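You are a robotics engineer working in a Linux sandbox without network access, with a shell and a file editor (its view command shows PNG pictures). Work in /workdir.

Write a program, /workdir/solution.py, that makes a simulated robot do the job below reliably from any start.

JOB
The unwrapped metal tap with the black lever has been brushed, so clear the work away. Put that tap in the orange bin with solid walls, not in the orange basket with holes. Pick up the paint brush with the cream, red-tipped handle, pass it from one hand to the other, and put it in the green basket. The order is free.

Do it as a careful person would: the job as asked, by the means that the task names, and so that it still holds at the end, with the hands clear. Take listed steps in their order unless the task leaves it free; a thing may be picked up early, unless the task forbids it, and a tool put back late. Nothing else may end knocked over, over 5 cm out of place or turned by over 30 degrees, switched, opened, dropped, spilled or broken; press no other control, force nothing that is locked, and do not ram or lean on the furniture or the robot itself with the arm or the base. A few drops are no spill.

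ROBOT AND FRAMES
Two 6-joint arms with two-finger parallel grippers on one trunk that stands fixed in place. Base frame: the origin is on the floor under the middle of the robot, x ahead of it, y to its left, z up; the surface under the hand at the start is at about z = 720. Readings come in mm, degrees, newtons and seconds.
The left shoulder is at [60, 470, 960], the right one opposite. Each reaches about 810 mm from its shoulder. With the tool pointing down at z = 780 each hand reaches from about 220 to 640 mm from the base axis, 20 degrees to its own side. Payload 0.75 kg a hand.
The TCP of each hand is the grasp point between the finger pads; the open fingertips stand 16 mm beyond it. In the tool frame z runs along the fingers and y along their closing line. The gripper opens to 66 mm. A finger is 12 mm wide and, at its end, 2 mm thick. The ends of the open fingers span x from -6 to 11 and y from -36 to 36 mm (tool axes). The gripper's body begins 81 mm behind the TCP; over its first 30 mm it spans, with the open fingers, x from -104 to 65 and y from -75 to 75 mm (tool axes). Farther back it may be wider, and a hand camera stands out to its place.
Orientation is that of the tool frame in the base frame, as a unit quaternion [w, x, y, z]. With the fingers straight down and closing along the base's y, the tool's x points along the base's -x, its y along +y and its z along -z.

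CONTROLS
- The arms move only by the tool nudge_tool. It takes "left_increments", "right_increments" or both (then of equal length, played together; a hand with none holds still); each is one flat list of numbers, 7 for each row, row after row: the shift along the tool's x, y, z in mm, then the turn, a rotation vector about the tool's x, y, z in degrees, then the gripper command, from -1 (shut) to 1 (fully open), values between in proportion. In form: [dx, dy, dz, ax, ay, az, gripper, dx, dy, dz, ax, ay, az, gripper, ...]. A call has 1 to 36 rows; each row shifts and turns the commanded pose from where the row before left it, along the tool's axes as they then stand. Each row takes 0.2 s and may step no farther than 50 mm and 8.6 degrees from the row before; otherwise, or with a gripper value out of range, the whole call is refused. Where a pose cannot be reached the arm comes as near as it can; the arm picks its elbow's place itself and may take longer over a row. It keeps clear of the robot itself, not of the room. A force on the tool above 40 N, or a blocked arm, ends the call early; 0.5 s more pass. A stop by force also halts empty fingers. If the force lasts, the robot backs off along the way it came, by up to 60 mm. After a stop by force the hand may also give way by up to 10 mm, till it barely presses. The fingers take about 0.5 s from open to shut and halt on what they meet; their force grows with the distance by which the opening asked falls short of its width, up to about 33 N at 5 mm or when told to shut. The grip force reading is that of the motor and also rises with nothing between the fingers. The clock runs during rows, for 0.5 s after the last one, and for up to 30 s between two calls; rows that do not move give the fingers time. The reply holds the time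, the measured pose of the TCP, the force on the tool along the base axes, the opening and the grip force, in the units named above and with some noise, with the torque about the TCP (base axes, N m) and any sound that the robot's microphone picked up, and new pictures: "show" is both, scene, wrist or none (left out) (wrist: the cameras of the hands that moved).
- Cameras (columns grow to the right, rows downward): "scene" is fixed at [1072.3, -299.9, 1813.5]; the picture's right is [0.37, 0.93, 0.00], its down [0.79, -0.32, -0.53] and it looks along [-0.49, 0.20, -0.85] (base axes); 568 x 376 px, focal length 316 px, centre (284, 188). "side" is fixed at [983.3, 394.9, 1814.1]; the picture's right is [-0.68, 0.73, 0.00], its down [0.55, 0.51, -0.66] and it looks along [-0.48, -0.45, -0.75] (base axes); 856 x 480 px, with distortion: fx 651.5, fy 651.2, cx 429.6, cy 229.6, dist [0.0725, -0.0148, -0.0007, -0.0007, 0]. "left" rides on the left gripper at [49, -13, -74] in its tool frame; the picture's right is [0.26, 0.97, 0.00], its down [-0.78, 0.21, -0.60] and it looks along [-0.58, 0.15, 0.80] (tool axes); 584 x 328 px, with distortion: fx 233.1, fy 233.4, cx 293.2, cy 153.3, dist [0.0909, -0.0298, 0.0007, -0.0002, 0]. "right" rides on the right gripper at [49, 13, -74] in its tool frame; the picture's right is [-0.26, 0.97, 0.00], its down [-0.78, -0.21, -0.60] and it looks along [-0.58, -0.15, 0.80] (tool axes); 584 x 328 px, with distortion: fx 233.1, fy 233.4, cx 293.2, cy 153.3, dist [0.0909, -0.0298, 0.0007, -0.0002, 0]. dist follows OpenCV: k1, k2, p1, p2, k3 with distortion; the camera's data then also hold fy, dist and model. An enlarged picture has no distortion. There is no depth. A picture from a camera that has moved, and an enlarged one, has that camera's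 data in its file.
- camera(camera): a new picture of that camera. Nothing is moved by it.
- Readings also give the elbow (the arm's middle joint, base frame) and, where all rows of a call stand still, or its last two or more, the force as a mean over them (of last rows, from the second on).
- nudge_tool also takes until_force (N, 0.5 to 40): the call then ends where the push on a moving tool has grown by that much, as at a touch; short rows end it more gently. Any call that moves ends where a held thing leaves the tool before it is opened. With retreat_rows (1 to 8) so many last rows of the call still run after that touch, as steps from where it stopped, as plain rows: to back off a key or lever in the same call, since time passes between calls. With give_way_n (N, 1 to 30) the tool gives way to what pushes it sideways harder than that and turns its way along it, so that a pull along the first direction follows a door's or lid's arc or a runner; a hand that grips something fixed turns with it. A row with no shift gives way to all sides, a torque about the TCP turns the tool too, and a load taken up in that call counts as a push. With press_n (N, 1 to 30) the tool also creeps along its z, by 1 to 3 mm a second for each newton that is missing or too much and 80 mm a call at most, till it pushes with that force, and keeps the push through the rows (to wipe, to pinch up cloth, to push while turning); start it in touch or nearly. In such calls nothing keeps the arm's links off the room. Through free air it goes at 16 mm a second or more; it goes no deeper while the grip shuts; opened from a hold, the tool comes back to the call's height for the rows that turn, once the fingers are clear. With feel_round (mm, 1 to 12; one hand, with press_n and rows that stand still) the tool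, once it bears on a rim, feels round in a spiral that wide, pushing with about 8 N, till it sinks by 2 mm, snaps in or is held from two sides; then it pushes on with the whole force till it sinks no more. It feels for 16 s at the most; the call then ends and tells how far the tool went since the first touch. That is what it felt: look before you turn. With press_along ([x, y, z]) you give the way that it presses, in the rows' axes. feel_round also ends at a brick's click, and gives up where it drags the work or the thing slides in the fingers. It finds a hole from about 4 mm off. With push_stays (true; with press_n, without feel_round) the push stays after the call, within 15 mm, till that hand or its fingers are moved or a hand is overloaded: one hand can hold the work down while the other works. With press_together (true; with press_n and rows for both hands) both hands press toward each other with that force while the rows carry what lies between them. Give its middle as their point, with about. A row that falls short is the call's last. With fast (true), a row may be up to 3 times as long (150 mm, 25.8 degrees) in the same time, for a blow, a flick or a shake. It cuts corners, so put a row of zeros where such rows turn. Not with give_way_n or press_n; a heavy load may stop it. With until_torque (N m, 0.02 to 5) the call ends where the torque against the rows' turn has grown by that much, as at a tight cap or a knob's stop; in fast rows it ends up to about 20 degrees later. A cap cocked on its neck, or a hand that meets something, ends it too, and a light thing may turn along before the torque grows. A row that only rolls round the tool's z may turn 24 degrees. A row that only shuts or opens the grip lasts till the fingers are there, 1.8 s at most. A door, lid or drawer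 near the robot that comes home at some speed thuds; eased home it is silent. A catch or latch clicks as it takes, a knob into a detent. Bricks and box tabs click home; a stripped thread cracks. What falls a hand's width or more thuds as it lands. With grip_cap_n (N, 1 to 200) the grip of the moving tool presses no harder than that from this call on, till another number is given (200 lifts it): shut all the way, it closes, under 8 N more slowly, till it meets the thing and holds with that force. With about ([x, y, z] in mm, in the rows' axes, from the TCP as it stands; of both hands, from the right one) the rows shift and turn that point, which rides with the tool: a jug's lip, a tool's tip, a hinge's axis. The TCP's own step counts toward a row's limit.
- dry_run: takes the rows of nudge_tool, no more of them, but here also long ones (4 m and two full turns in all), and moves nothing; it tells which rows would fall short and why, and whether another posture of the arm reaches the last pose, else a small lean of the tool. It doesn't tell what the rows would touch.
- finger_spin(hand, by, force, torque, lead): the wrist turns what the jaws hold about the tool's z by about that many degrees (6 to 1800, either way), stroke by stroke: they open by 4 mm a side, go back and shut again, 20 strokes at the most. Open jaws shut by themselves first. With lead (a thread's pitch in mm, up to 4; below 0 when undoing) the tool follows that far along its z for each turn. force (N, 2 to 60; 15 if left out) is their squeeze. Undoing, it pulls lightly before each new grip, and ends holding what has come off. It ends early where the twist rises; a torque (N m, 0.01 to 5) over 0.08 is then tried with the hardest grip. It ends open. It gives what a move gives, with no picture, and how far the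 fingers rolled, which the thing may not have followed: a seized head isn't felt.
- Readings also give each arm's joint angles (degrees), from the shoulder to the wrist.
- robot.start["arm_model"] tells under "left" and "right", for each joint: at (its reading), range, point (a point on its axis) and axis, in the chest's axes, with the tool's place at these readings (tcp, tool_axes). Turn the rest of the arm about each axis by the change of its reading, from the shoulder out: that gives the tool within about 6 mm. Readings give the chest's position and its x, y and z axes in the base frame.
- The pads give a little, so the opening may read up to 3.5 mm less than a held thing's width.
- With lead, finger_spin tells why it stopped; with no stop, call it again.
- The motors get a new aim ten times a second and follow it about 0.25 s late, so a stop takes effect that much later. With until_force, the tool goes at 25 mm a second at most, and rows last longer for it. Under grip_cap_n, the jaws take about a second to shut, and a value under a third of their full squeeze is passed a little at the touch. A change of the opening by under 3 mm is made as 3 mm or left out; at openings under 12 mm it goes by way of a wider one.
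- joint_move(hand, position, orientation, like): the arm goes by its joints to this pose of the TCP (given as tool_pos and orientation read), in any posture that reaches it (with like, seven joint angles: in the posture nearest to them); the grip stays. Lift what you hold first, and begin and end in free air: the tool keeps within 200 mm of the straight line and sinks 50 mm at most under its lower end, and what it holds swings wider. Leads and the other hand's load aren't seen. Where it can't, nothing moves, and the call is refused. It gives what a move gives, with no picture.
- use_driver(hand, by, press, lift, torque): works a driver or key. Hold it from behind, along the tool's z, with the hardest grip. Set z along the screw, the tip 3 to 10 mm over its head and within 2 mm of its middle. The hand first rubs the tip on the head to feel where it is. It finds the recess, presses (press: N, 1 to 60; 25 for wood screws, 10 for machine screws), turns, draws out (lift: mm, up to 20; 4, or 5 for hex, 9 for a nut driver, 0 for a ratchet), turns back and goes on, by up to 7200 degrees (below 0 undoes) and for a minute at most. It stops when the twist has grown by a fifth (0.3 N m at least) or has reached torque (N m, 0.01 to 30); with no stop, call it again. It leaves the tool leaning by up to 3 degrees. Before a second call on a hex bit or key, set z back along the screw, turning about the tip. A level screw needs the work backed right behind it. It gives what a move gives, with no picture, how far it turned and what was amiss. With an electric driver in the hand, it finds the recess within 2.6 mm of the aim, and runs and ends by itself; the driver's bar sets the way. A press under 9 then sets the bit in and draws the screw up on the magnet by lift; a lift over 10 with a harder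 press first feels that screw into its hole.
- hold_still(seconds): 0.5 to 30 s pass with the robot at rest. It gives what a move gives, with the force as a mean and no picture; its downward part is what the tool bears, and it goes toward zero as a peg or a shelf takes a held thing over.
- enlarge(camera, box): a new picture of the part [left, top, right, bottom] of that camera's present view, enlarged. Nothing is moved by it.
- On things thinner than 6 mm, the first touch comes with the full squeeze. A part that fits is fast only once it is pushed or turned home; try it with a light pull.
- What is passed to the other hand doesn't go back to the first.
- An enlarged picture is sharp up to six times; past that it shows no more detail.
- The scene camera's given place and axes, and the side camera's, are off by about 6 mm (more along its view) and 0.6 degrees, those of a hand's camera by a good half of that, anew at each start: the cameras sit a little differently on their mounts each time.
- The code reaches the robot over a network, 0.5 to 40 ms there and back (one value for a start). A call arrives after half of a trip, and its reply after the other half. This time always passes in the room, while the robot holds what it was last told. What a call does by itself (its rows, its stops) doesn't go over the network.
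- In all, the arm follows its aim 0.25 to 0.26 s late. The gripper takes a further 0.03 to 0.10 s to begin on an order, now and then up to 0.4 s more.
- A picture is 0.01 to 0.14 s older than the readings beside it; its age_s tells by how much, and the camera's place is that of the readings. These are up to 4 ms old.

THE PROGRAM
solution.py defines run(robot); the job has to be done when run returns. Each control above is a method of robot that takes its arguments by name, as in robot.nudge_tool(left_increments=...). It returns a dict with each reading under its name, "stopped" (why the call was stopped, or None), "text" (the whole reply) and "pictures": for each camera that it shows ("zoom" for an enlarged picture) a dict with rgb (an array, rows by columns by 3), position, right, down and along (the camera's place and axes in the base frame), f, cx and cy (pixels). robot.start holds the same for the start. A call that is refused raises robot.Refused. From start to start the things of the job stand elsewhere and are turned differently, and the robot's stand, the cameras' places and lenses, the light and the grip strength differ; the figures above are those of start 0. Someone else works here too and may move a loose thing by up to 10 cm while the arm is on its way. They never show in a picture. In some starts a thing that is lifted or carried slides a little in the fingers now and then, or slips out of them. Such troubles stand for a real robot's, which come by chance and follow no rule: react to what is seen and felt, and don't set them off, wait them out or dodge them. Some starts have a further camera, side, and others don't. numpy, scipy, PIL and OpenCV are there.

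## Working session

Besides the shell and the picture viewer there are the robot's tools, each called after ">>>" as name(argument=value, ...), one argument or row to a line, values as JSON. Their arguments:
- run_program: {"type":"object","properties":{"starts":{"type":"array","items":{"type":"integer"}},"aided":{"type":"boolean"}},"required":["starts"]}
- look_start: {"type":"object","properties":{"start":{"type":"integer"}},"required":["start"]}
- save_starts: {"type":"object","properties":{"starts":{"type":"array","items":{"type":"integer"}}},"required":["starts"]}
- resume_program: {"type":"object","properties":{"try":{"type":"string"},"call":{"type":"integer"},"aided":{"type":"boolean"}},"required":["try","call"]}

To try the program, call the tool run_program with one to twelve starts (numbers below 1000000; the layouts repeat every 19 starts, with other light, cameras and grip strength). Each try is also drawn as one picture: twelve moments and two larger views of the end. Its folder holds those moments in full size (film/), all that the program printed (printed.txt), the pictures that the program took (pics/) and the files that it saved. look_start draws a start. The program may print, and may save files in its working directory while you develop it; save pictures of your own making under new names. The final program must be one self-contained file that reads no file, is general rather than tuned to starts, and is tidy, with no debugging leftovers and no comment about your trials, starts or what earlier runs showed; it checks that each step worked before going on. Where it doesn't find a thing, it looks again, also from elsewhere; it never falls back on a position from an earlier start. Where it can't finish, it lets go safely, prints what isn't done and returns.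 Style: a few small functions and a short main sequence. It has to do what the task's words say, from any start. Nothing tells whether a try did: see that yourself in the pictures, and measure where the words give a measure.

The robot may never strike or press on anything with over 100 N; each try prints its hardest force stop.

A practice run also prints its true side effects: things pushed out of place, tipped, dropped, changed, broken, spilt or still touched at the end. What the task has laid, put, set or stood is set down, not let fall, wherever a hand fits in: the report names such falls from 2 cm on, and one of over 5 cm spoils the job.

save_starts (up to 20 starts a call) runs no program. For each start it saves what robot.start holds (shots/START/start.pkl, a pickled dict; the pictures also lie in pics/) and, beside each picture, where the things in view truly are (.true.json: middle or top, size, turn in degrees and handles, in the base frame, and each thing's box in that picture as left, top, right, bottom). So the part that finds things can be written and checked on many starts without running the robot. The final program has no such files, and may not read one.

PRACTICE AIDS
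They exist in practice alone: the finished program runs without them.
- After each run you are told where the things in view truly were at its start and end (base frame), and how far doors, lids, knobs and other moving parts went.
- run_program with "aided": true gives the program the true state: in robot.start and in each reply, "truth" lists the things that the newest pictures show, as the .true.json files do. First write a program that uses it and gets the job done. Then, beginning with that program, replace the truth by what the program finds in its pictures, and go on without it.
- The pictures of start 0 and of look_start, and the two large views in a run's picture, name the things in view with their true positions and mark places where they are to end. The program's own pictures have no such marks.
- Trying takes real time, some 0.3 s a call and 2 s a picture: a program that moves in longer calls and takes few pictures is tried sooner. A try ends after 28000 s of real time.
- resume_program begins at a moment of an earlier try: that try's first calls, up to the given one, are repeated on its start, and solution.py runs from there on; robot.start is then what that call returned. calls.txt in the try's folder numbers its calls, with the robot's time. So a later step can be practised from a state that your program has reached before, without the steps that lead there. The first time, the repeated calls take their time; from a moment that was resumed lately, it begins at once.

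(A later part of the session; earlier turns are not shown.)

```bash
cd /workdir; cat shots/0/pics/000_scene.true.json; echo; python3 -c "
import pickle,numpy as np
d=pickle.load(open('shots/0/start.pkl','rb'))
for k,v in d.items():
    if k=='pictures':
        for c,p in v.items(): print(c,{a:(b if a!='rgb' else b.shape) for a,b in p.items()})
    else: print(k,v)
"
python3 -c "
import pickle,json,numpy as np
for s in range(20):
    d=pickle.load(open(f'shots/{s}/start.pkl','rb'))
    print(s,d['left_tool_pos'],d['right_tool_pos'],d['chest position'],list(d['pictures']))
    for c in ['scene','side','left','right']:
        if c in d['pictures']:
            p=d['pictures'][c]; print('    ',c,p['rgb'].shape,p['position'],p['along'],p['f'])
    t=json.load(open(f'shots/{s}/pics/000_scene.true.json'))
    print('    ',t)
"
```

```text
{"time_s": 0.0, "things": [{"name": "black-lever tap", "centre": [446.0, -266.0, 733.0], "size": [101.0, 63.0, 30.0], "yaw": 125.0, "tilt": 6, "foot_top_z": [713.0, 754.0], "box": [218, 195, 243, 213]}, {"name": "parts bin", "centre": [773.0, -335.0, 887.0], "size": [182.0, 268.0, 138.0], "yaw": -93.0, "tilt": 0, "foot_top_z": [818.0, 956.0], "box": [192, 228, 274, 329]}, {"name": "paint brush", "centre": [377.0, -82.0, 726.0], "size": [216.0, 40.0, 12.0], "yaw": -171.0, "tilt": 0, "foot_top_z": [719.0, 733.0], "box": [252, 155, 282, 196]}, {"name": "plastic basket", "centre": [348.0, 247.0, 769.0], "size": [196.0, 295.0, 99.0], "yaw": 179.0, "tilt": 0, "foot_top_z": [720.0, 819.0], "box": [299, 109, 380, 169]}, {"name": "black-lever tap handle", "centre": [401.0, -276.0, 729.0], "handles": [[413.0, -291.0, 731.0]], "moves": "turns", "axis": [0.82, 0.57, 0.07], "pivot": [413.0, -291.0, 731.0], "now": 0.0, "shut_open": [0.0, 90.0], "box": [220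, 186, 230, 201]}]}
stopped None
text time_s: 0.0
left_tool_pos: [280.9, 75.9, 1140.7]
left_orientation: [-0.003, 0.0, 1.0, 0.006]
left_wrist_force: [0.0, 0.6, -0.1]
left_wrist_torque: [-0.06, -0.04, -0.01]
left_finger_gap: 66.0
left_grip_force: 0.0
left_joint angles: [60.7, 26.9, 0.0, 35.3, 0.0, 118.6, 60.7]
left_elbow: [151.9, 305.0, 1200.1]
right_tool_pos: [301.7, -185.8, 1141.4]
right_orientation: [-0.003, -0.001, 1.0, -0.004]
right_wrist_force: [0.3, -0.3, 0.5]
right_wrist_torque: [-0.02, 0.0, 0.03]
right_finger_gap: 66.0
right_grip_force: 0.1
right_joint angles: [49.7, 5.6, 0.0, 67.2, -0.1, 107.8, 49.5]
right_elbow: [117.0, -402.9, 1252.9]
chest position: [0.1, 0.1, 960.0]
chest axes: [[1.0, -0.0002, 0.0], [0.0002, 1.0, 0.0], [0.0, 0.0, 1.0]]
time_s 0.0
left_tool_pos [280.9, 75.9, 1140.7]
left_orientation [-0.003, 0.0, 1.0, 0.006]
left_wrist_force [0.0, 0.6, -0.1]
left_wrist_torque [-0.06, -0.04, -0.01]
left_finger_gap 66.0
left_grip_force 0.0
left_joint angles [60.7, 26.9, 0.0, 35.3, 0.0, 118.6, 60.7]
left_elbow [151.9, 305.0, 1200.1]
right_tool_pos [301.7, -185.8, 1141.4]
right_orientation [-0.003, -0.001, 1.0, -0.004]
right_wrist_force [0.3, -0.3, 0.5]
right_wrist_torque [-0.02, 0.0, 0.03]
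right_finger_gap 66.0
right_grip_force 0.1
right_joint angles [49.7, 5.6, 0.0, 67.2, -0.1, 107.8, 49.5]
right_elbow [117.0, -402.9, 1252.9]
chest position [0.1, 0.1, 960.0]
chest axes [[1.0, -0.0002, 0.0], [0.0002, 1.0, 0.0], [0.0, 0.0, 1.0]]
scene {'position': array([1072.3, -299.9, 1813.5]), 'right': array([0.3728, 0.9279, 0.    ]), 'down': array([ 0.7872, -0.3162, -0.5295]), 'along': array([-0.4913,  0.1974, -0.8483]), 'f': 315.5, 'cx': 284.0, 'cy': 188.0, 'age_s': 0.045, 'rgb': (376, 568, 3)}
right {'position': array([ 252.7, -171.9, 1215.7]), 'right': array([ 0.2538,  0.9672, -0.0103]), 'down': array([ 0.78  , -0.1984,  0.5935]), 'along': array([ 0.572 , -0.1587, -0.8048]), 'f': 233.1, 'cx': 293.2, 'cy': 153.3, 'fy': 233.4, 'dist': array([ 0.0909, -0.0298,  0.0007, -0.0002,  0.    ]), 'model': 'radial', 'age_s': 0.044, 'rgb': (328, 584, 3)}
left {'position': array([ 232.7,   61.4, 1214.9]), 'right': array([-0.2563,  0.9665,  0.0128]), 'down': array([0.7796, 0.1989, 0.5938]), 'along': array([ 0.5714,  0.1623, -0.8045]), 'f': 233.1, 'cx': 293.2, 'cy': 153.3, 'fy': 233.4, 'dist': array([ 0.0909, -0.0298,  0.0007, -0.0002,  0.    ]), 'model': 'radial', 'age_s': 0.039, 'rgb': (328, 584, 3)}
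side {'position': array([ 983.3,  394.9, 1814.1]), 'right': array([-0.6812,  0.7321,  0.    ]), 'down': array([ 0.552 ,  0.5136, -0.6569]), 'along': array([-0.4809, -0.4475, -0.754 ]), 'f': 651.5, 'cx': 429.6, 'cy': 229.6, 'fy': 651.2, 'dist': array([ 0.0725, -0.0148, -0.0007, -0.0007,  0.    ]), 'model': 'radial', 'age_s': 0.048, 'rgb': (480, 856, 3)}
arm_model {'left': {'at': [60.74, 26.93, 0.0, 35.27, 0.0, 118.55, 60.69], 'range': [[-175.0, 175.0], [-104.0, 70.0], [0.0, 0.0], [2.0, 178.0], [-175.0, 175.0], [-105.0, 126.0], [-175.0, 175.0]], 'point': [[60.0, 470.0, -48.1], [60.0, 470.0, 0.0], [60.0, 470.0, 0.0], [152.4, 305.1, 240.5], [238.8, 150.8, 333.8], [282.1, 73.6, 380.4], [281.4, 74.8, 275.7]], 'axis': [[0.0, 0.0, -1.0], [0.8724, 0.4888, 0.0], [0.0, 0.0, 0.0], [0.8724, 0.4888, 0.0], [-0.4324, 0.7717, -0.4664], [0.8724, 0.4888, 0.0001], [0.0064, -0.0115, 0.9999]], 'slides': [False, False, False, False, False, False, False], 'tcp': [280.9, 75.9, 180.7], 'tool_axes': [[-1.0, 0.0, 0.0056], [0.0, 0.9999, 0.0115], [-0.0056, 0.0115, -0.9999]]}, 'right': {'at': [49.65, 5.6, 0.0, 67.23, -0.09, 107.8, 49.47], 'range': [[-175.0, 175.0], [-104.0, 70.0], [0.0, 0.0], [2.0, 178.0], [-175.0, 175.0], [-105.0, 126.0], [-175.0, 175.0]], 'point': [[60.0, -470.0, -48.0], [60.0, -470.0, 0.0], [60.0, -470.0, 0.0], [117.3, -402.5, 292.8], [241.0, -256.9, 351.8], [302.9, -184.1, 381.3], [302.3, -185.1, 276.6]], 'axis': [[0.0, 0.0, 1.0], [-0.7621, 0.6474, 0.0], [0.0, 0.0, 0.0], [-0.7621, 0.6474, 0.0], [0.6186, 0.7282, 0.2952], [-0.7618, 0.6478, -0.0016], [-0.006, -0.0094, -0.9999]], 'slides': [False, False, False, False, False, False, False], 'tcp': [301.8, -186.0, 181.6], 'tool_axes': [[-1.0, -0.0019, 0.0052], [-0.002, 1.0, -0.0094], [-0.0052, -0.0094, -0.9999]]}}
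0 [280.9, 75.9, 1140.7] [301.7, -185.8, 1141.4] [0.1, 0.1, 960.0] ['scene', 'right', 'left', 'side']
     scene (376, 568, 3) [1072.3 -299.9 1813.5] [-0.4913  0.1974 -0.8483] 315.5
     side (480, 856, 3) [ 983.3  394.9 1814.1] [-0.4809 -0.4475 -0.754 ] 651.5
     left (328, 584, 3) [ 232.7   61.4 1214.9] [ 0.5714  0.1623 -0.8045] 233.1
     right (328, 584, 3) [ 252.7 -171.9 1215.7] [ 0.572  -0.1587 -0.8048] 233.1
     {'time_s': 0.0, 'things': [{'name': 'black-lever tap', 'centre': [446.0, -266.0, 733.0], 'size': [101.0, 63.0, 30.0], 'yaw': 125.0, 'tilt': 6, 'foot_top_z': [713.0, 754.0], 'box': [218, 195, 243, 213]}, {'name': 'parts bin', 'centre': [773.0, -335.0, 887.0], 'size': [182.0, 268.0, 138.0], 'yaw': -93.0, 'tilt': 0, 'foot_top_z': [818.0, 956.0], 'box': [192, 228, 274, 329]}, {'name': 'paint brush', 'centre': [377.0, -82.0, 726.0], 'size': [216.0, 40.0, 12.0], 'yaw': -171.0, 'tilt': 0, 'foot_top_z': [719.0, 733.0], 'box': [252, 155, 282, 196]}, {'name': 'plastic basket', 'centre': [348.0, 247.0, 769.0], 'size': [196.0, 295.0, 99.0], 'yaw': 179.0, 'tilt': 0, 'foot_top_z': [720.0, 819.0], 'box': [299, 109, 380, 169]}, {'name': 'black-lever tap handle', 'centre': [401.0, -276.0, 729.0], 'handles': [[413.0, -291.0, 731.0]], 'moves': 'turns', 'axis': [0.82, 0.57, 0.07], 'pivot': [413.0, -291.0, 731.0], 'now': 0.0, 'shut_open': [0.0, 90.0], 'box': [220, 186, 230, 201]}]}
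1 [300.0, 469.9, 1163.9] [312.2, -279.9, 1164.2] [0.0, -0.1, 960.0] ['scene', 'right', 'left', 'side']
     scene (376, 568, 3) [ 991.8 -706.9 1591. ] [-0.5086  0.5255 -0.682 ] 321.6
     side (480, 856, 3) [1133.8  425.9 1754.5] [-0.6233 -0.4241 -0.657 ] 606.3
     left (328, 584, 3) [ 252.   455.9 1238.5] [ 0.5731  0.1549 -0.8047] 233.1
     right (328, 584, 3) [ 263.1 -265.6 1238.2] [ 0.5738 -0.1599 -0.8033] 233.1
     {'time_s': 0.0, 'things': [{'name': 'black-lever tap', 'centre': [433.0, -318.0, 733.0], 'size': [101.0, 63.0, 30.0], 'yaw': -179.0, 'tilt': 6, 'foot_top_z': [713.0, 754.0], 'box': [233, 230, 253, 256]}, {'name': 'parts bin', 'centre': [773.0, -334.0, 887.0], 'size': [182.0, 268.0, 138.0], 'yaw': -93.0, 'tilt': 0, 'foot_top_z': [818.0, 956.0], 'box': [264, 234, 395, 349]}, {'name': 'paint brush', 'centre': [423.0, -153.0, 726.0], 'size': [216.0, 40.0, 12.0], 'yaw': 169.0, 'tilt': 0, 'foot_top_z': [719.0, 733.0], 'box': [256, 198, 294, 238]}, {'name': 'plastic basket', 'centre': [365.0, 330.0, 769.0], 'size': [196.0, 295.0, 99.0], 'yaw': 2.0, 'tilt': 0, 'foot_top_z': [720.0, 819.0], 'box': [307, 117, 380, 175]}]}
2 [396.7, 469.3, 1137.4] [331.4, -326.9, 1142.5] [0.0, -0.1, 960.0] ['scene', 'right', 'left', 'side']
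     scene (376, 568, 3) [ 977.3 -371.  1859.3] [-0.3917  0.2517 -0.885 ] 297.7
     side (480, 856, 3) [1027.   613.4 1697.5] [-0.5037 -0.5945 -0.6267] 659.5
     left (328, 584, 3) [ 349.   455.5 1212.2] [ 0.5678  0.1554 -0.8084] 233.1
     right (328, 584, 3) [ 282.2 -313.5 1216.7] [ 0.5714 -0.1533 -0.8062] 233.1
     {'time_s': 0.0, 'things': [{'name': 'black-lever tap', 'centre': [369.0, -329.0, 733.0], 'size': [101.0, 63.0, 30.0], 'yaw': 128.0, 'tilt': 6, 'foot_top_z': [713.0, 754.0], 'box': [205, 190, 225, 210]}, {'name': 'parts bin', 'centre': [773.0, -335.0, 887.0], 'size': [182.0, 268.0, 138.0], 'yaw': -93.0, 'tilt': 0, 'foot_top_z': [818.0, 956.0], 'box': [220, 229, 306, 329]}, {'name': 'paint brush', 'centre': [418.0, -178.0, 726.0], 'size': [216.0, 40.0, 12.0], 'yaw': -171.0, 'tilt': 0, 'foot_top_z': [719.0, 733.0], 'box': [233, 172, 269, 209]}, {'name': 'plastic basket', 'centre': [376.0, 228.0, 769.0], 'size': [196.0, 295.0, 99.0], 'yaw': -170.0, 'tilt': 0, 'foot_top_z': [720.0, 819.0], 'box': [287, 101, 362, 167]}, {'name': 'black-lever tap handle', 'centre': [324.0, -342.0, 729.0], 'handles': [[337.0, -356.0, 731.0]], 'moves': 'turns', 'axis': [0.78, 0.62, 0.07], 'pivot': [337.0, -356.0, 731.0], 'now': 0.0, 'shut_open': [0.0, 90.0], 'box': [204, 184, 211, 199]}, {'name': 'ball valve', 'centre': [388.0, -460.0, 738.0], 'size': [76.0, 42.0, 38.0], 'yaw': -90.0, 'tilt': 14, 'foot_top_z': [714.0, 761.0], 'box': [176, 210, 197, 226]}, {'name': 'ball valve handle', 'centre': [418.0, -460.0, 730.0], 'handles': [[419.0, -460.0, 730.0]], 'moves': 'turns', 'axis': [-0.97, 0.0, 0.24], 'pivot': [419.0, -460.0, 730.0], 'now': 0.0, 'shut_open': [0.0, 90.0], 'box': [183, 220, 198, 230]}]}
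3 [396.5, 469.7, 1135.6] [273.4, -225.6, 1141.7] [-0.2, 0.1, 960.0] ['scene', 'right', 'left', 'side']
     scene (376, 568, 3) [1306.3 -139.7 1708.5] [-0.6968  0.0652 -0.7143] 436.4
     side (480, 856, 3) [ 941.1  674.6 1709. ] [-0.4237 -0.6603 -0.62  ] 659.5
     left (328, 584, 3) [ 348.8  455.7 1210.4] [ 0.5645  0.1547 -0.8108] 233.1
     right (328, 584, 3) [ 224.5 -211.5 1216.3] [ 0.5705 -0.1596 -0.8056] 233.1
     {'time_s': 0.0, 'things': [{'name': 'black-lever tap', 'centre': [467.0, -320.0, 733.0], 'size': [101.0, 63.0, 30.0], 'yaw': -153.0, 'tilt': 6, 'foot_top_z': [713.0, 754.0], 'box': [182, 205, 201, 231]}, {'name': 'parts bin', 'centre': [773.0, -385.0, 887.0], 'size': [182.0, 268.0, 138.0], 'yaw': -93.0, 'tilt': 0, 'foot_top_z': [818.0, 956.0], 'box': [77, 233, 189, 349]}, {'name': 'paint brush', 'centre': [358.0, -146.0, 726.0], 'size': [216.0, 40.0, 12.0], 'yaw': 44.0, 'tilt': 0, 'foot_top_z': [719.0, 733.0], 'box': [227, 174, 282, 212]}, {'name': 'plastic basket', 'centre': [354.0, 178.0, 769.0], 'size': [196.0, 295.0, 99.0], 'yaw': 3.0, 'tilt': 0, 'foot_top_z': [720.0, 819.0], 'box': [304, 139, 412, 206]}]}
4 [300.3, 469.7, 1174.9] [276.1, -222.9, 1178.5] [-0.0, -0.2, 960.0] ['scene', 'right', 'left', 'side']
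     scene (376, 568, 3) [ 781.6 -734.3 1733.4] [-0.2742  0.5748 -0.771 ] 293.5
     side (480, 856, 3) [1140.3  -31.7 1877.4] [-0.5453 -0.0117 -0.8382] 563.4
     left (328, 584, 3) [ 252.2  455.7 1249.3] [ 0.5704  0.1547 -0.8067] 233.1
     right (328, 584, 3) [ 227.1 -208.6 1252.8] [ 0.5706 -0.1604 -0.8055] 233.1
     {'time_s': 0.0, 'things': [{'name': 'black-lever tap', 'centre': [458.0, -342.0, 733.0], 'size': [101.0, 63.0, 30.0], 'yaw': -140.0, 'tilt': 6, 'foot_top_z': [713.0, 754.0], 'box': [240, 253, 268, 268]}, {'name': 'parts bin', 'centre': [773.0, -385.0, 887.0], 'size': [182.0, 268.0, 138.0], 'yaw': -93.0, 'tilt': 0, 'foot_top_z': [818.0, 956.0], 'box': [283, 245, 395, 337]}, {'name': 'paint brush', 'centre': [427.0, -79.0, 726.0], 'size': [216.0, 40.0, 12.0], 'yaw': 151.0, 'tilt': 0, 'foot_top_z': [719.0, 733.0], 'box': [262, 187, 294, 224]}, {'name': 'plastic basket', 'centre': [381.0, 336.0, 769.0], 'size': [196.0, 295.0, 99.0], 'yaw': 176.0, 'tilt': 0, 'foot_top_z': [720.0, 819.0], 'box': [277, 109, 337, 164]}]}
5 [280.0, 76.1, 1140.7] [294.1, -197.4, 1141.7] [0.0, 0.1, 960.2] ['scene', 'right', 'left', 'side']
     scene (376, 568, 3) [1242.5  488.3 1664.5] [-0.6694 -0.4648 -0.5795] 426.2
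     side (480, 856, 3) [1240.  -485.7 1585.6] [-0.6588  0.3575 -0.662 ] 467.8
     left (328, 584, 3) [ 232.    61.7 1215. ] [ 0.5704  0.1596 -0.8057] 233.1
     right (328, 584, 3) [ 245.1 -183.6 1216.1] [ 0.5717 -0.1582 -0.805 ] 233.1
     {'time_s': 0.0, 'things': [{'name': 'black-lever tap', 'centre': [372.0, -316.0, 733.0], 'size': [101.0, 63.0, 30.0], 'yaw': 16.0, 'tilt': 6, 'foot_top_z': [713.0, 754.0], 'box': [221, 200, 245, 219]}, {'name': 'parts bin', 'centre': [773.0, -335.0, 887.0], 'size': [182.0, 268.0, 138.0], 'yaw': -93.0, 'tilt': 0, 'foot_top_z': [818.0, 956.0], 'box': [59, 195, 186, 261]}, {'name': 'paint brush', 'centre': [419.0, -28.0, 726.0], 'size': [216.0, 40.0, 12.0], 'yaw': 60.0, 'tilt': 0, 'foot_top_z': [719.0, 733.0], 'box': [280, 230, 318, 278]}, {'name': 'plastic basket', 'centre': [391.0, 373.0, 769.0], 'size': [196.0, 295.0, 99.0], 'yaw': -166.0, 'tilt': 0, 'foot_top_z': [720.0, 819.0], 'box': [368, 246, 494, 342]}, {'name': 'black-lever tap handle', 'centre': [377.0, -270.0, 729.0], 'handles': [[359.0, -276.0, 731.0]], 'moves': 'turns', 'axis': [0.28, -0.96, 0.07], 'pivot': [359.0, -276.0, 731.0], 'now': 0.0, 'shut_open': [0.0, 90.0], 'box': [240, 210, 247, 226]}]}
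6 [279.1, 80.9, 1140.8] [289.7, -204.5, 1142.1] [-0.0, 0.1, 960.2] ['scene', 'right', 'left', 'side']
     scene (376, 568, 3) [ 970.1 -405.5 1829.4] [-0.4124  0.2526 -0.8753] 301.6
     side (480, 856, 3) [1178.6  301.  1715.9] [-0.642  -0.3967 -0.6561] 659.5
     left (328, 584, 3) [ 231.    66.1 1215. ] [ 0.5714  0.1622 -0.8046] 233.1
     right (328, 584, 3) [ 240.6 -190.8 1216. ] [ 0.5724 -0.1592 -0.8044] 233.1
     {'time_s': 0.0, 'things': [{'name': 'black-lever tap', 'centre': [459.0, -223.0, 733.0], 'size': [101.0, 63.0, 30.0], 'yaw': -41.0, 'tilt': 6, 'foot_top_z': [713.0, 754.0], 'box': [248, 192, 266, 214]}, {'name': 'parts bin', 'centre': [773.0, -334.0, 887.0], 'size': [182.0, 268.0, 138.0], 'yaw': -93.0, 'tilt': 0, 'foot_top_z': [818.0, 956.0], 'box': [231, 229, 320, 330]}, {'name': 'paint brush', 'centre': [375.0, -78.0, 726.0], 'size': [216.0, 40.0, 12.0], 'yaw': 30.0, 'tilt': 0, 'foot_top_z': [719.0, 733.0], 'box': [256, 163, 302, 187]}, {'name': 'plastic basket', 'centre': [400.0, 252.0, 769.0], 'size': [196.0, 295.0, 99.0], 'yaw': -2.0, 'tilt': 0, 'foot_top_z': [720.0, 819.0], 'box': [306, 107, 385, 169]}]}
7 [397.4, 469.5, 1135.9] [288.4, -206.2, 1141.8] [-0.2, 0.1, 959.9] ['scene', 'right', 'left', 'side']
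     scene (376, 568, 3) [1126.9 -161.  1839.1] [-0.516   0.1293 -0.8468] 350.2
     side (480, 856, 3) [ 945.1 -799.8 1512.9] [-0.4762  0.6254 -0.6181] 461.8
     left (328, 584, 3) [ 349.4  455.5 1210.8] [ 0.5684  0.1524 -0.8086] 233.1
     right (328, 584, 3) [ 239.6 -192.3 1215.7] [ 0.5719 -0.1598 -0.8046] 233.1
     {'time_s': 0.0, 'things': [{'name': 'black-lever tap', 'centre': [305.0, -299.0, 734.0], 'size': [101.0, 63.0, 30.0], 'yaw': 90.0, 'tilt': 6, 'foot_top_z': [713.0, 754.0], 'box': [181, 164, 209, 178]}, {'name': 'parts bin', 'centre': [773.0, -334.0, 887.0], 'size': [182.0, 268.0, 138.0], 'yaw': -93.0, 'tilt': 0, 'foot_top_z': [818.0, 956.0], 'box': [147, 230, 223, 331]}, {'name': 'paint brush', 'centre': [427.0, -209.0, 726.0], 'size': [216.0, 40.0, 12.0], 'yaw': 73.0, 'tilt': 0, 'foot_top_z': [719.0, 733.0], 'box': [194, 191, 253, 202]}, {'name': 'plastic basket', 'centre': [390.0, 291.0, 769.0], 'size': [196.0, 295.0, 99.0], 'yaw': -163.0, 'tilt': 0, 'foot_top_z': [720.0, 819.0], 'box': [306, 116, 397, 189]}, {'name': 'black-lever tap handle', 'centre': [262.0, -282.0, 729.0], 'handles': [[263.0, -301.0, 730.0]], 'moves': 'turns', 'axis': [1.0, 0.01, 0.09], 'pivot': [263.0, -301.0, 730.0], 'now': -0.0, 'shut_open': [0.0, 90.0], 'box': [191, 159, 209, 165]}]}
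< truncated lines 94-99 >
..., 731.0], 'now': 0.0, 'shut_open': [0.0, 90.0], 'box': [169, 180, 185, 190]}]}
9 [281.0, 74.9, 1140.7] [307.7, -175.9, 1140.7] [0.1, -0.1, 960.0] ['scene', 'right', 'left', 'side']
     scene (376, 568, 3) [1182.6  842.  1930.2] [-0.4822 -0.5923 -0.6455] 516.5
     side (480, 856, 3) [1328.3 -646.4 1929.8] [-0.5918  0.3589 -0.7217] 588.7
     left (328, 584, 3) [ 232.7   60.3 1215. ] [ 0.5742  0.1605 -0.8028] 233.1
     right (328, 584, 3) [ 258.5 -161.4 1214.8] [ 0.5713 -0.163  -0.8044] 233.1
     {'time_s': 0.0, 'things': [{'name': 'black-lever tap', 'centre': [350.0, -346.0, 733.0], 'size': [101.0, 63.0, 30.0], 'yaw': -137.0, 'tilt': 6, 'foot_top_z': [713.0, 754.0], 'box': [253, 175, 272, 193]}, {'name': 'parts bin', 'centre': [773.0, -335.0, 887.0], 'size': [182.0, 268.0, 138.0], 'yaw': -93.0, 'tilt': 0, 'foot_top_z': [818.0, 956.0], 'box': [95, 162, 202, 209]}, {'name': 'paint brush', 'centre': [422.0, -15.0, 726.0], 'size': [216.0, 40.0, 12.0], 'yaw': -172.0, 'tilt': 0, 'foot_top_z': [719.0, 733.0], 'box': [281, 225, 331, 265]}, {'name': 'plastic basket', 'centre': [372.0, 321.0, 769.0], 'size': [196.0, 295.0, 99.0], 'yaw': -10.0, 'tilt': 0, 'foot_top_z': [720.0, 819.0], 'box': [342, 239, 460, 348]}]}
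10 [396.9, 470.9, 1135.6] [272.0, -227.5, 1141.2] [0.1, -0.1, 959.9] ['scene', 'right', 'left', 'side']
     scene (376, 568, 3) [1206.4  -15.  1790.7] [-0.6152 -0.0104 -0.7883] 456.7
     side (480, 856, 3) [ 778.9  596.7 1841. ] [-0.276  -0.5488 -0.7891] 580.8
     left (328, 584, 3) [ 349.2  457.1 1210.3] [ 0.567   0.153  -0.8093] 233.1
     right (328, 584, 3) [ 222.9 -213.4 1215.8] [ 0.573  -0.1582 -0.8042] 233.1
     {'time_s': 0.0, 'things': [{'name': 'black-lever tap', 'centre': [354.0, -271.0, 733.0], 'size': [101.0, 63.0, 30.0], 'yaw': 63.0, 'tilt': 6, 'foot_top_z': [713.0, 754.0], 'box': [184, 173, 211, 198]}, {'name': 'parts bin', 'centre': [773.0, -334.0, 887.0], 'size': [182.0, 268.0, 138.0], 'yaw': -93.0, 'tilt': 0, 'foot_top_z': [818.0, 956.0], 'box': [59, 235, 182, 358]}, {'name': 'paint brush', 'centre': [348.0, -76.0, 726.0], 'size': [216.0, 40.0, 12.0], 'yaw': 39.0, 'tilt': 0, 'foot_top_z': [719.0, 733.0], 'box': [242, 162, 292, 211]}, {'name': 'plastic basket', 'centre': [410.0, 276.0, 769.0], 'size': [196.0, 295.0, 99.0], 'yaw': -171.0, 'tilt': 0, 'foot_top_z': [720.0, 819.0], 'box': [332, 152, 453, 230]}, {'name': 'black-lever tap handle', 'centre': [324.0, -236.0, 729.0], 'handles': [[316.0, -254.0, 731.0]], 'moves': 'turns', 'axis': [0.89, -0.44, 0.07], 'pivot': [316.0, -254.0, 731.0], 'now': 0.0, 'shut_open': [0.0, 90.0], 'box': [203, 172, 225, 183]}]}
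11 [277.5, 85.7, 1140.3] [309.2, -173.5, 1141.5] [-0.1, 0.0, 959.9] ['scene', 'right', 'left', 'side']
     scene (376, 568, 3) [ 996.8 -450.9 1811.5] [-0.4387  0.2951 -0.8488] 303.9
     side (480, 856, 3) [ 755.6  655.2 1812. ] [-0.2688 -0.5791 -0.7697] 539.7
     left (328, 584, 3) [ 229.7   70.9 1214.7] [ 0.5713  0.1622 -0.8046] 233.1
     right (328, 584, 3) [ 260.3 -159.3 1215.3] [ 0.5704 -0.1597 -0.8058] 233.1
     {'time_s': 0.0, 'things': [{'name': 'black-lever tap', 'centre': [397.0, -224.0, 733.0], 'size': [101.0, 63.0, 30.0], 'yaw': 78.0, 'tilt': 6, 'foot_top_z': [713.0, 754.0], 'box': [233, 188, 260, 200]}, {'name': 'parts bin', 'centre': [773.0, -335.0, 887.0], 'size': [182.0, 268.0, 138.0], 'yaw': -93.0, 'tilt': 0, 'foot_top_z': [818.0, 956.0], 'box': [230, 229, 323, 331]}, {'name': 'paint brush', 'centre': [366.0, -13.0, 726.0], 'size': [216.0, 40.0, 12.0], 'yaw': -141.0, 'tilt': 0, 'foot_top_z': [719.0, 733.0], 'box': [260, 159, 309, 176]}, {'name': 'plastic basket', 'centre': [394.0, 319.0, 769.0], 'size': [196.0, 295.0, 99.0], 'yaw': -174.0, 'tilt': 0, 'foot_top_z': [720.0, 819.0], 'box': [313, 101, 388, 164]}, {'name': 'black-lever tap handle', 'centre': [359.0, -198.0, 729.0], 'handles': [[356.0, -217.0, 731.0]], 'moves': 'turns', 'axis': [0.98, -0.2, 0.07], 'pivot': [356.0, -217.0, 731.0], 'now': 0.0, 'shut_open': [0.0, 90.0], 'box': [241, 182, 256, 190]}]}
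12 [276.8, 87.8, 1141.6] [308.1, -175.4, 1140.8] [0.0, 0.2, 960.0] ['scene', 'right', 'left', 'side']
     scene (376, 568, 3) [ 384.8 -845.  1527.3] [ 0.1523  0.7692 -0.6206] 423.3
     side (480, 856, 3) [1239.1 -399.6 1579. ] [-0.6831  0.2917 -0.6695] 479.2
     left (328, 584, 3) [ 228.8   73.4 1215.6] [ 0.5718  0.1602 -0.8046] 233.1
     right (328, 584, 3) [ 259.3 -161.1 1215. ] [ 0.5691 -0.1613 -0.8063] 233.1
     {'time_s': 0.0, 'things': [{'name': 'black-lever tap', 'centre': [339.0, -314.0, 733.0], 'size': [101.0, 63.0, 30.0], 'yaw': -170.0, 'tilt': 6, 'foot_top_z': [713.0, 754.0], 'box': [191, 324, 243, 350]}, {'name': 'parts bin', 'centre': [773.0, -285.0, 887.0], 'size': [182.0, 268.0, 138.0], 'yaw': -93.0, 'tilt': 0, 'foot_top_z': [818.0, 956.0], 'box': [346, 186, 510, 297]}, {'name': 'paint brush', 'centre': [398.0, -16.0, 726.0], 'size': [216.0, 40.0, 12.0], 'yaw': -131.0, 'tilt': 0, 'foot_top_z': [719.0, 733.0], 'box': [201, 209, 255, 264]}, {'name': 'plastic basket', 'centre': [389.0, 288.0, 769.0], 'size': [196.0, 295.0, 99.0], 'yaw': 5.0, 'tilt': 0, 'foot_top_z': [720.0, 819.0], 'box': [181, 119, 258, 198]}]}
13 [396.9, 469.0, 1138.2] [296.9, -195.0, 1140.8] [0.1, 0.1, 960.1] ['scene', 'right', 'left', 'side']
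     scene (376, 568, 3) [ 990.3 -586.  1711. ] [-0.4543  0.4218 -0.7847] 308.4
     side (480, 856, 3) [1340.2  630.5 1950.4] [-0.5939 -0.4765 -0.6482] 659.5
     left (328, 584, 3) [ 349.2  455.6 1212.6] [ 0.5686  0.1529 -0.8083] 233.1
     right (328, 584, 3) [ 247.8 -180.6 1214.8] [ 0.5718 -0.1617 -0.8043] 233.1
     {'time_s': 0.0, 'things': [{'name': 'black-lever tap', 'centre': [445.0, -302.0, 733.0], 'size': [101.0, 63.0, 30.0], 'yaw': 88.0, 'tilt': 6, 'foot_top_z': [713.0, 754.0], 'box': [222, 219, 252, 234]}, {'name': 'parts bin', 'centre': [773.0, -334.0, 887.0], 'size': [182.0, 268.0, 138.0], 'yaw': -93.0, 'tilt': 0, 'foot_top_z': [818.0, 956.0], 'box': [242, 231, 356, 339]}, {'name': 'paint brush', 'centre': [427.0, -106.0, 726.0], 'size': [216.0, 40.0, 12.0], 'yaw': 46.0, 'tilt': 0, 'foot_top_z': [719.0, 733.0], 'box': [246, 192, 302, 201]}, {'name': 'plastic basket', 'centre': [398.0, 281.0, 769.0], 'size': [196.0, 295.0, 99.0], 'yaw': -169.0, 'tilt': 0, 'foot_top_z': [720.0, 819.0], 'box': [300, 107, 371, 171]}, {'name': 'black-lever tap handle', 'centre': [403.0, -283.0, 729.0], 'handles': [[403.0, -302.0, 731.0]], 'moves': 'turns', 'axis': [1.0, -0.03, 0.07], 'pivot': [403.0, -302.0, 731.0], 'now': 0.0, 'shut_open': [0.0, 90.0], 'box': [227, 209, 242, 222]}]}
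14 [282.1, 70.8, 1140.6] [284.2, -211.9, 1141.8] [-0.1, 0.1, 959.9] ['scene', 'right', 'left', 'side']
     scene (376, 568, 3) [1225.3   22.1 1754. ] [-0.6561 -0.1241 -0.7444] 503.5
     side (480, 856, 3) [ 918.  -851.  2010.2] [-0.3252  0.5015 -0.8017] 590.7
     left (328, 584, 3) [ 234.1   56.4 1214.9] [ 0.5718  0.1613 -0.8043] 233.1
     right (328, 584, 3) [ 235.2 -197.8 1216.1] [ 0.5708 -0.1577 -0.8058] 233.1
     {'time_s': 0.0, 'things': [{'name': 'black-lever tap', 'centre': [405.0, -247.0, 733.0], 'size': [101.0, 63.0, 30.0], 'yaw': 126.0, 'tilt': 6, 'foot_top_z': [713.0, 754.0], 'box': [224, 190, 266, 208]}, {'name': 'parts bin', 'centre': [773.0, -334.0, 887.0], 'size': [182.0, 268.0, 138.0], 'yaw': -93.0, 'tilt': 0, 'foot_top_z': [818.0, 956.0], 'box': [67, 223, 212, 362]}, {'name': 'paint brush', 'centre': [404.0, -29.0, 726.0], 'size': [216.0, 40.0, 12.0], 'yaw': 57.0, 'tilt': 0, 'foot_top_z': [719.0, 733.0], 'box': [294, 191, 363, 242]}, {'name': 'plastic basket', 'centre': [397.0, 263.0, 769.0], 'size': [196.0, 295.0, 99.0], 'yaw': 167.0, 'tilt': 0, 'foot_top_z': [720.0, 819.0], 'box': [380, 164, 516, 268]}, {'name': 'black-lever tap handle', 'centre': [360.0, -259.0, 729.0], 'handles': [[373.0, -273.0, 731.0]], 'moves': 'turns', 'axis': [0.8, 0.6, 0.07], 'pivot': [373.0, -273.0, 731.0], 'now': 0.0, 'shut_open': [0.0, 90.0], 'box': [235, 181, 258, 193]}]}
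15 [284.3, 61.6, 1140.1] [282.9, -213.7, 1142.0] [-0.1, 0.0, 959.9] ['scene', 'right', 'left', 'side']
     scene (376, 568, 3) [1050.8 -677.6 1576.6] [-0.5437  0.4758 -0.6914] 357.0
     side (480, 856, 3) [1126.5  184.1 1807.2] [-0.5945 -0.289  -0.7503] 659.5
     left (328, 584, 3) [ 236.4   46.6 1214.3] [ 0.5716  0.1624 -0.8043] 233.1
     right (328, 584, 3) [ 234.  -199.8 1216.1] [ 0.5717 -0.1576 -0.8052] 233.1
     {'time_s': 0.0, 'things': [{'name': 'black-lever tap', 'centre': [330.0, -240.0, 733.0], 'size': [101.0, 63.0, 30.0], 'yaw': -18.0, 'tilt': 6, 'foot_top_z': [713.0, 754.0], 'box': [233, 190, 249, 216]}, {'name': 'parts bin', 'centre': [773.0, -335.0, 887.0], 'size': [182.0, 268.0, 138.0], 'yaw': -93.0, 'tilt': 0, 'foot_top_z': [818.0, 956.0], 'box': [253, 225, 396, 352]}, {'name': 'paint brush', 'centre': [339.0, -48.0, 726.0], 'size': [216.0, 40.0, 12.0], 'yaw': 63.0, 'tilt': 0, 'foot_top_z': [719.0, 733.0], 'box': [255, 170, 315, 187]}, {'name': 'plastic basket', 'centre': [397.0, 247.0, 769.0], 'size': [196.0, 295.0, 99.0], 'yaw': 169.0, 'tilt': 0, 'foot_top_z': [720.0, 819.0], 'box': [309, 112, 401, 176]}, {'name': 'black-lever tap handle', 'centre': [360.0, -205.0, 729.0], 'handles': [[341.0, -200.0, 731.0]], 'moves': 'turns', 'axis': [-0.3, -0.95, 0.07], 'pivot': [341.0, -200.0, 731.0], 'now': 0.0, 'shut_open': [0.0, 90.0], 'box': [248, 197, 260, 213]}]}
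16 [272.2, 101.0, 1140.3] [257.9, -131.8, 1141.5] [0.0, -0.1, 960.0] ['scene', 'right', 'left', 'side']
     scene (376, 568, 3) [ 902.2  777.3 1706.6] [-0.3939 -0.6436 -0.6563] 452.4
     side (480, 856, 3) [ 756.1 -721.8 1705.9] [-0.2505  0.5901 -0.7675] 417.0
     left (328, 584, 3) [ 224.4   86.4 1214.8] [ 0.5711  0.1611 -0.8049] 233.1
     right (328, 584, 3) [ 208.9 -117.7 1215.7] [ 0.5728 -0.1619 -0.8035] 233.1
     {'time_s': 0.0, 'things': [{'name': 'black-lever tap', 'centre': [449.0, -315.0, 733.0], 'size': [101.0, 63.0, 30.0], 'yaw': 56.0, 'tilt': 6, 'foot_top_z': [713.0, 754.0], 'box': [218, 169, 239, 192]}, {'name': 'parts bin', 'centre': [773.0, -334.0, 887.0], 'size': [182.0, 268.0, 138.0], 'yaw': -93.0, 'tilt': 0, 'foot_top_z': [818.0, 956.0], 'box': [59, 133, 173, 185]}, {'name': 'paint brush', 'centre': [362.0, -39.0, 726.0], 'size': [216.0, 40.0, 12.0], 'yaw': 54.0, 'tilt': 0, 'foot_top_z': [719.0, 733.0], 'box': [286, 198, 300, 251]}, {'name': 'plastic basket', 'centre': [389.0, 388.0, 769.0], 'size': [196.0, 295.0, 99.0], 'yaw': -171.0, 'tilt': 0, 'foot_top_z': [720.0, 819.0], 'box': [315, 256, 464, 376]}]}
17 [277.1, 88.5, 1141.0] [280.1, -217.7, 1173.3] [-0.1, 0.0, 959.9] ['scene', 'right', 'left', 'side']
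     scene (376, 568, 3) [ 981.4  465.4 1837.9] [-0.4694 -0.4509 -0.7591] 439.7
     side (480, 856, 3) [ 906.5 -437.6 1837.3] [-0.4206  0.267  -0.8671] 353.2
     left (328, 584, 3) [ 228.9   73.9 1215.2] [ 0.5722  0.1606 -0.8042] 233.1
     right (328, 584, 3) [ 231.4 -203.6 1247.7] [ 0.5687 -0.1597 -0.8069] 233.1
     {'time_s': 0.0, 'things': [{'name': 'black-lever tap', 'centre': [322.0, -290.0, 734.0], 'size': [101.0, 63.0, 30.0], 'yaw': 132.0, 'tilt': 6, 'foot_top_z': [713.0, 754.0], 'box': [244, 167, 273, 184]}, {'name': 'parts bin', 'centre': [773.0, -284.0, 887.0], 'size': [182.0, 268.0, 138.0], 'yaw': -93.0, 'tilt': 0, 'foot_top_z': [818.0, 956.0], 'box': [62, 181, 192, 268]}, {'name': 'paint brush', 'centre': [370.0, -88.0, 726.0], 'size': [216.0, 40.0, 12.0], 'yaw': -54.0, 'tilt': 0, 'foot_top_z': [719.0, 733.0], 'box': [257, 209, 327, 226]}, {'name': 'plastic basket', 'centre': [394.0, 334.0, 769.0], 'size': [196.0, 295.0, 99.0], 'yaw': -3.0, 'tilt': 0, 'foot_top_z': [720.0, 819.0], 'box': [341, 241, 478, 367]}]}
18 [397.1, 469.4, 1137.7] [306.0, -178.8, 1141.6] [-0.2, 0.1, 960.3] ['scene', 'right', 'left', 'side']
     scene (376, 568, 3) [1168.5 -171.5 1810.4] [-0.5553  0.1359 -0.8205] 357.3
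     side (480, 856, 3) [ 591.9 -839.6 1607.2] [-0.027   0.7635 -0.6452] 560.7
     left (328, 584, 3) [ 349.1  455.6 1212.1] [ 0.5686  0.1551 -0.8078] 233.1
     right (328, 584, 3) [ 256.9 -164.6 1215.8] [ 0.5734 -0.1585 -0.8037] 233.1
     {'time_s': 0.0, 'things': [{'name': 'black-lever tap', 'centre': [414.0, -275.0, 733.0], 'size': [101.0, 63.0, 30.0], 'yaw': -128.0, 'tilt': 6, 'foot_top_z': [713.0, 754.0], 'box': [194, 183, 217, 203]}, {'name': 'parts bin', 'centre': [773.0, -335.0, 887.0], 'size': [182.0, 268.0, 138.0], 'yaw': -93.0, 'tilt': 0, 'foot_top_z': [818.0, 956.0], 'box': [142, 227, 222, 331]}, {'name': 'paint brush', 'centre': [368.0, -126.0, 726.0], 'size': [216.0, 40.0, 12.0], 'yaw': -175.0, 'tilt': 0, 'foot_top_z': [719.0, 733.0], 'box': [231, 155, 253, 202]}, {'name': 'plastic basket', 'centre': [388.0, 332.0, 769.0], 'size': [196.0, 295.0, 99.0], 'yaw': -171.0, 'tilt': 0, 'foot_top_z': [720.0, 819.0], 'box': [319, 117, 411, 184]}]}
19 [396.9, 470.7, 1136.5] [287.2, -207.8, 1141.7] [-0.0, -0.0, 960.0] ['scene', 'right', 'left', 'side']
     scene (376, 568, 3) [1246.4 -143.5 1736.9] [-0.6459  0.1046 -0.7562] 390.5
     side (480, 856, 3) [ 940.   638.7 1737.4] [-0.4264 -0.6092 -0.6686] 659.5
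     left (328, 584, 3) [ 349.   457.1 1211. ] [ 0.5696  0.1533 -0.8074] 233.1
     right (328, 584, 3) [ 238.1 -194.  1215.7] [ 0.5716 -0.1578 -0.8052] 233.1
     {'time_s': 0.0, 'things': [{'name': 'black-lever tap', 'centre': [446.0, -266.0, 733.0], 'size': [101.0, 63.0, 30.0], 'yaw': 125.0, 'tilt': 6, 'foot_top_z': [713.0, 754.0], 'box': [187, 204, 221, 221]}, {'name': 'parts bin', 'centre': [773.0, -334.0, 887.0], 'size': [182.0, 268.0, 138.0], 'yaw': -93.0, 'tilt': 0, 'foot_top_z': [818.0, 956.0], 'box': [114, 233, 206, 346]}, {'name': 'paint brush', 'centre': [377.0, -82.0, 726.0], 'size': [216.0, 40.0, 12.0], 'yaw': -171.0, 'tilt': 0, 'foot_top_z': [719.0, 733.0], 'box': [243, 166, 268, 215]}, {'name': 'plastic basket', 'centre': [348.0, 247.0, 769.0], 'size': [196.0, 295.0, 99.0], 'yaw': 179.0, 'tilt': 0, 'foot_top_z': [720.0, 819.0], 'box': [303, 130, 400, 192]}, {'name': 'black-lever tap handle', 'centre': [401.0, -276.0, 729.0], 'handles': [[413.0, -291.0, 731.0]], 'moves': 'turns', 'axis': [0.82, 0.57, 0.07], 'pivot': [413.0, -291.0, 731.0], 'now': 0.0, 'shut_open': [0.0, 90.0], 'box': [193, 194, 209, 208]}]}
```

```bash
cd /workdir; mkdir -p tmp; cat > tmp/mont.py <<'E'
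import pickle,json,numpy as np,cv2,sys
def mont(ims,cols):
    h=max(i.shape[0] for i in ims); w=max(i.shape[1] for i in ims)
    rows=(len(ims)+cols-1)//cols
    M=np.zeros((rows*h,cols*w,3),np.uint8)
    for k,i in enumerate(ims):
        M[k//cols*h:k//cols*h+i.shape[0],k%cols*w:k%cols*w+i.shape[1]]=i
    return M
if __name__=='__main__':
  for c in ['scene','right']:
    ims=[]
    for s in range(19):
        d=pickle.load(open(f'shots/{s}/start.pkl','rb'))
        im=np.ascontiguousarray(d['pictures'][c]['rgb'][:,:,::-1]); cv2.putText(im,str(s),(5,20),0,0.7,(0,255,255),2)
        ims.append(im)
    cv2.imwrite(f'tmp/m_{c}_a.png',mont(ims[:9],3)); cv2.imwrite(f'tmp/m_{c}_b.png',mont(ims[9:18],3))
E
python3 tmp/mont.py
python3 -c "
import json,glob
for s in range(19):
    T={}
    for f in glob.glob(f'shots/{s}/pics/*.true.json'):
        for t in json.load(open(f))['things']: T[t['name']]=t
    print(s,' | '.join(f\"{n}: {[int(x) for x in t['centre']]} {t.get('yaw')}\" for n,t in sorted(T.items()) if 'handle' not in n))
"
```

```text
0 black-lever tap: [446, -266, 733] 125.0 | paint brush: [377, -82, 726] -171.0 | parts bin: [773, -335, 887] -93.0 | plastic basket: [348, 247, 769] 179.0
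1 black-lever tap: [433, -318, 733] -179.0 | paint brush: [423, -153, 726] 169.0 | parts bin: [773, -334, 887] -93.0 | plastic basket: [365, 330, 769] 2.0
2 ball valve: [388, -460, 738] -90.0 | black-lever tap: [369, -329, 733] 128.0 | paint brush: [418, -178, 726] -171.0 | parts bin: [773, -335, 887] -93.0 | plastic basket: [376, 228, 769] -170.0
3 black-lever tap: [467, -320, 733] -153.0 | paint brush: [358, -146, 726] 44.0 | parts bin: [773, -385, 887] -93.0 | plastic basket: [354, 178, 769] 3.0
4 black-lever tap: [458, -342, 733] -140.0 | paint brush: [427, -79, 726] 151.0 | parts bin: [773, -385, 887] -93.0 | plastic basket: [381, 336, 769] 176.0
5 black-lever tap: [372, -316, 733] 16.0 | paint brush: [419, -28, 726] 60.0 | parts bin: [773, -335, 887] -93.0 | plastic basket: [391, 373, 769] -166.0
6 black-lever tap: [459, -223, 733] -41.0 | paint brush: [375, -78, 726] 30.0 | parts bin: [773, -334, 887] -93.0 | plastic basket: [400, 252, 769] -2.0
7 black-lever tap: [305, -299, 734] 90.0 | paint brush: [427, -209, 726] 73.0 | parts bin: [773, -334, 887] -93.0 | plastic basket: [390, 291, 769] -163.0
8 black-lever tap: [346, -337, 733] -146.0 | paint brush: [391, -138, 726] 34.0 | parts bin: [773, -335, 887] -93.0 | plastic basket: [386, 247, 769] -20.0
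9 black-lever tap: [350, -346, 733] -137.0 | paint brush: [422, -15, 726] -172.0 | parts bin: [773, -335, 887] -93.0 | plastic basket: [372, 321, 769] -10.0
10 black-lever tap: [354, -271, 733] 63.0 | paint brush: [348, -76, 726] 39.0 | parts bin: [773, -334, 887] -93.0 | plastic basket: [410, 276, 769] -171.0
11 black-lever tap: [397, -224, 733] 78.0 | paint brush: [366, -13, 726] -141.0 | parts bin: [773, -335, 887] -93.0 | plastic basket: [394, 319, 769] -174.0
12 black-lever tap: [339, -314, 733] -170.0 | paint brush: [398, -16, 726] -131.0 | parts bin: [773, -285, 887] -93.0 | plastic basket: [389, 288, 769] 5.0
13 black-lever tap: [445, -302, 733] 88.0 | paint brush: [427, -106, 726] 46.0 | parts bin: [773, -334, 887] -93.0 | plastic basket: [398, 281, 769] -169.0
14 black-lever tap: [405, -247, 733] 126.0 | paint brush: [404, -29, 726] 57.0 | parts bin: [773, -334, 887] -93.0 | plastic basket: [397, 263, 769] 167.0
15 black-lever tap: [330, -240, 733] -18.0 | paint brush: [339, -48, 726] 63.0 | parts bin: [773, -335, 887] -93.0 | plastic basket: [397, 247, 769] 169.0
16 black-lever tap: [449, -315, 733] 56.0 | paint brush: [362, -39, 726] 54.0 | parts bin: [773, -334, 887] -93.0 | plastic basket: [389, 388, 769] -171.0
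17 black-lever tap: [322, -290, 734] 132.0 | paint brush: [370, -88, 726] -54.0 | parts bin: [773, -284, 887] -93.0 | plastic basket: [394, 334, 769] -3.0
18 black-lever tap: [414, -275, 733] -128.0 | paint brush: [368, -126, 726] -175.0 | parts bin: [773, -335, 887] -93.0 | plastic basket: [388, 332, 769] -171.0
```

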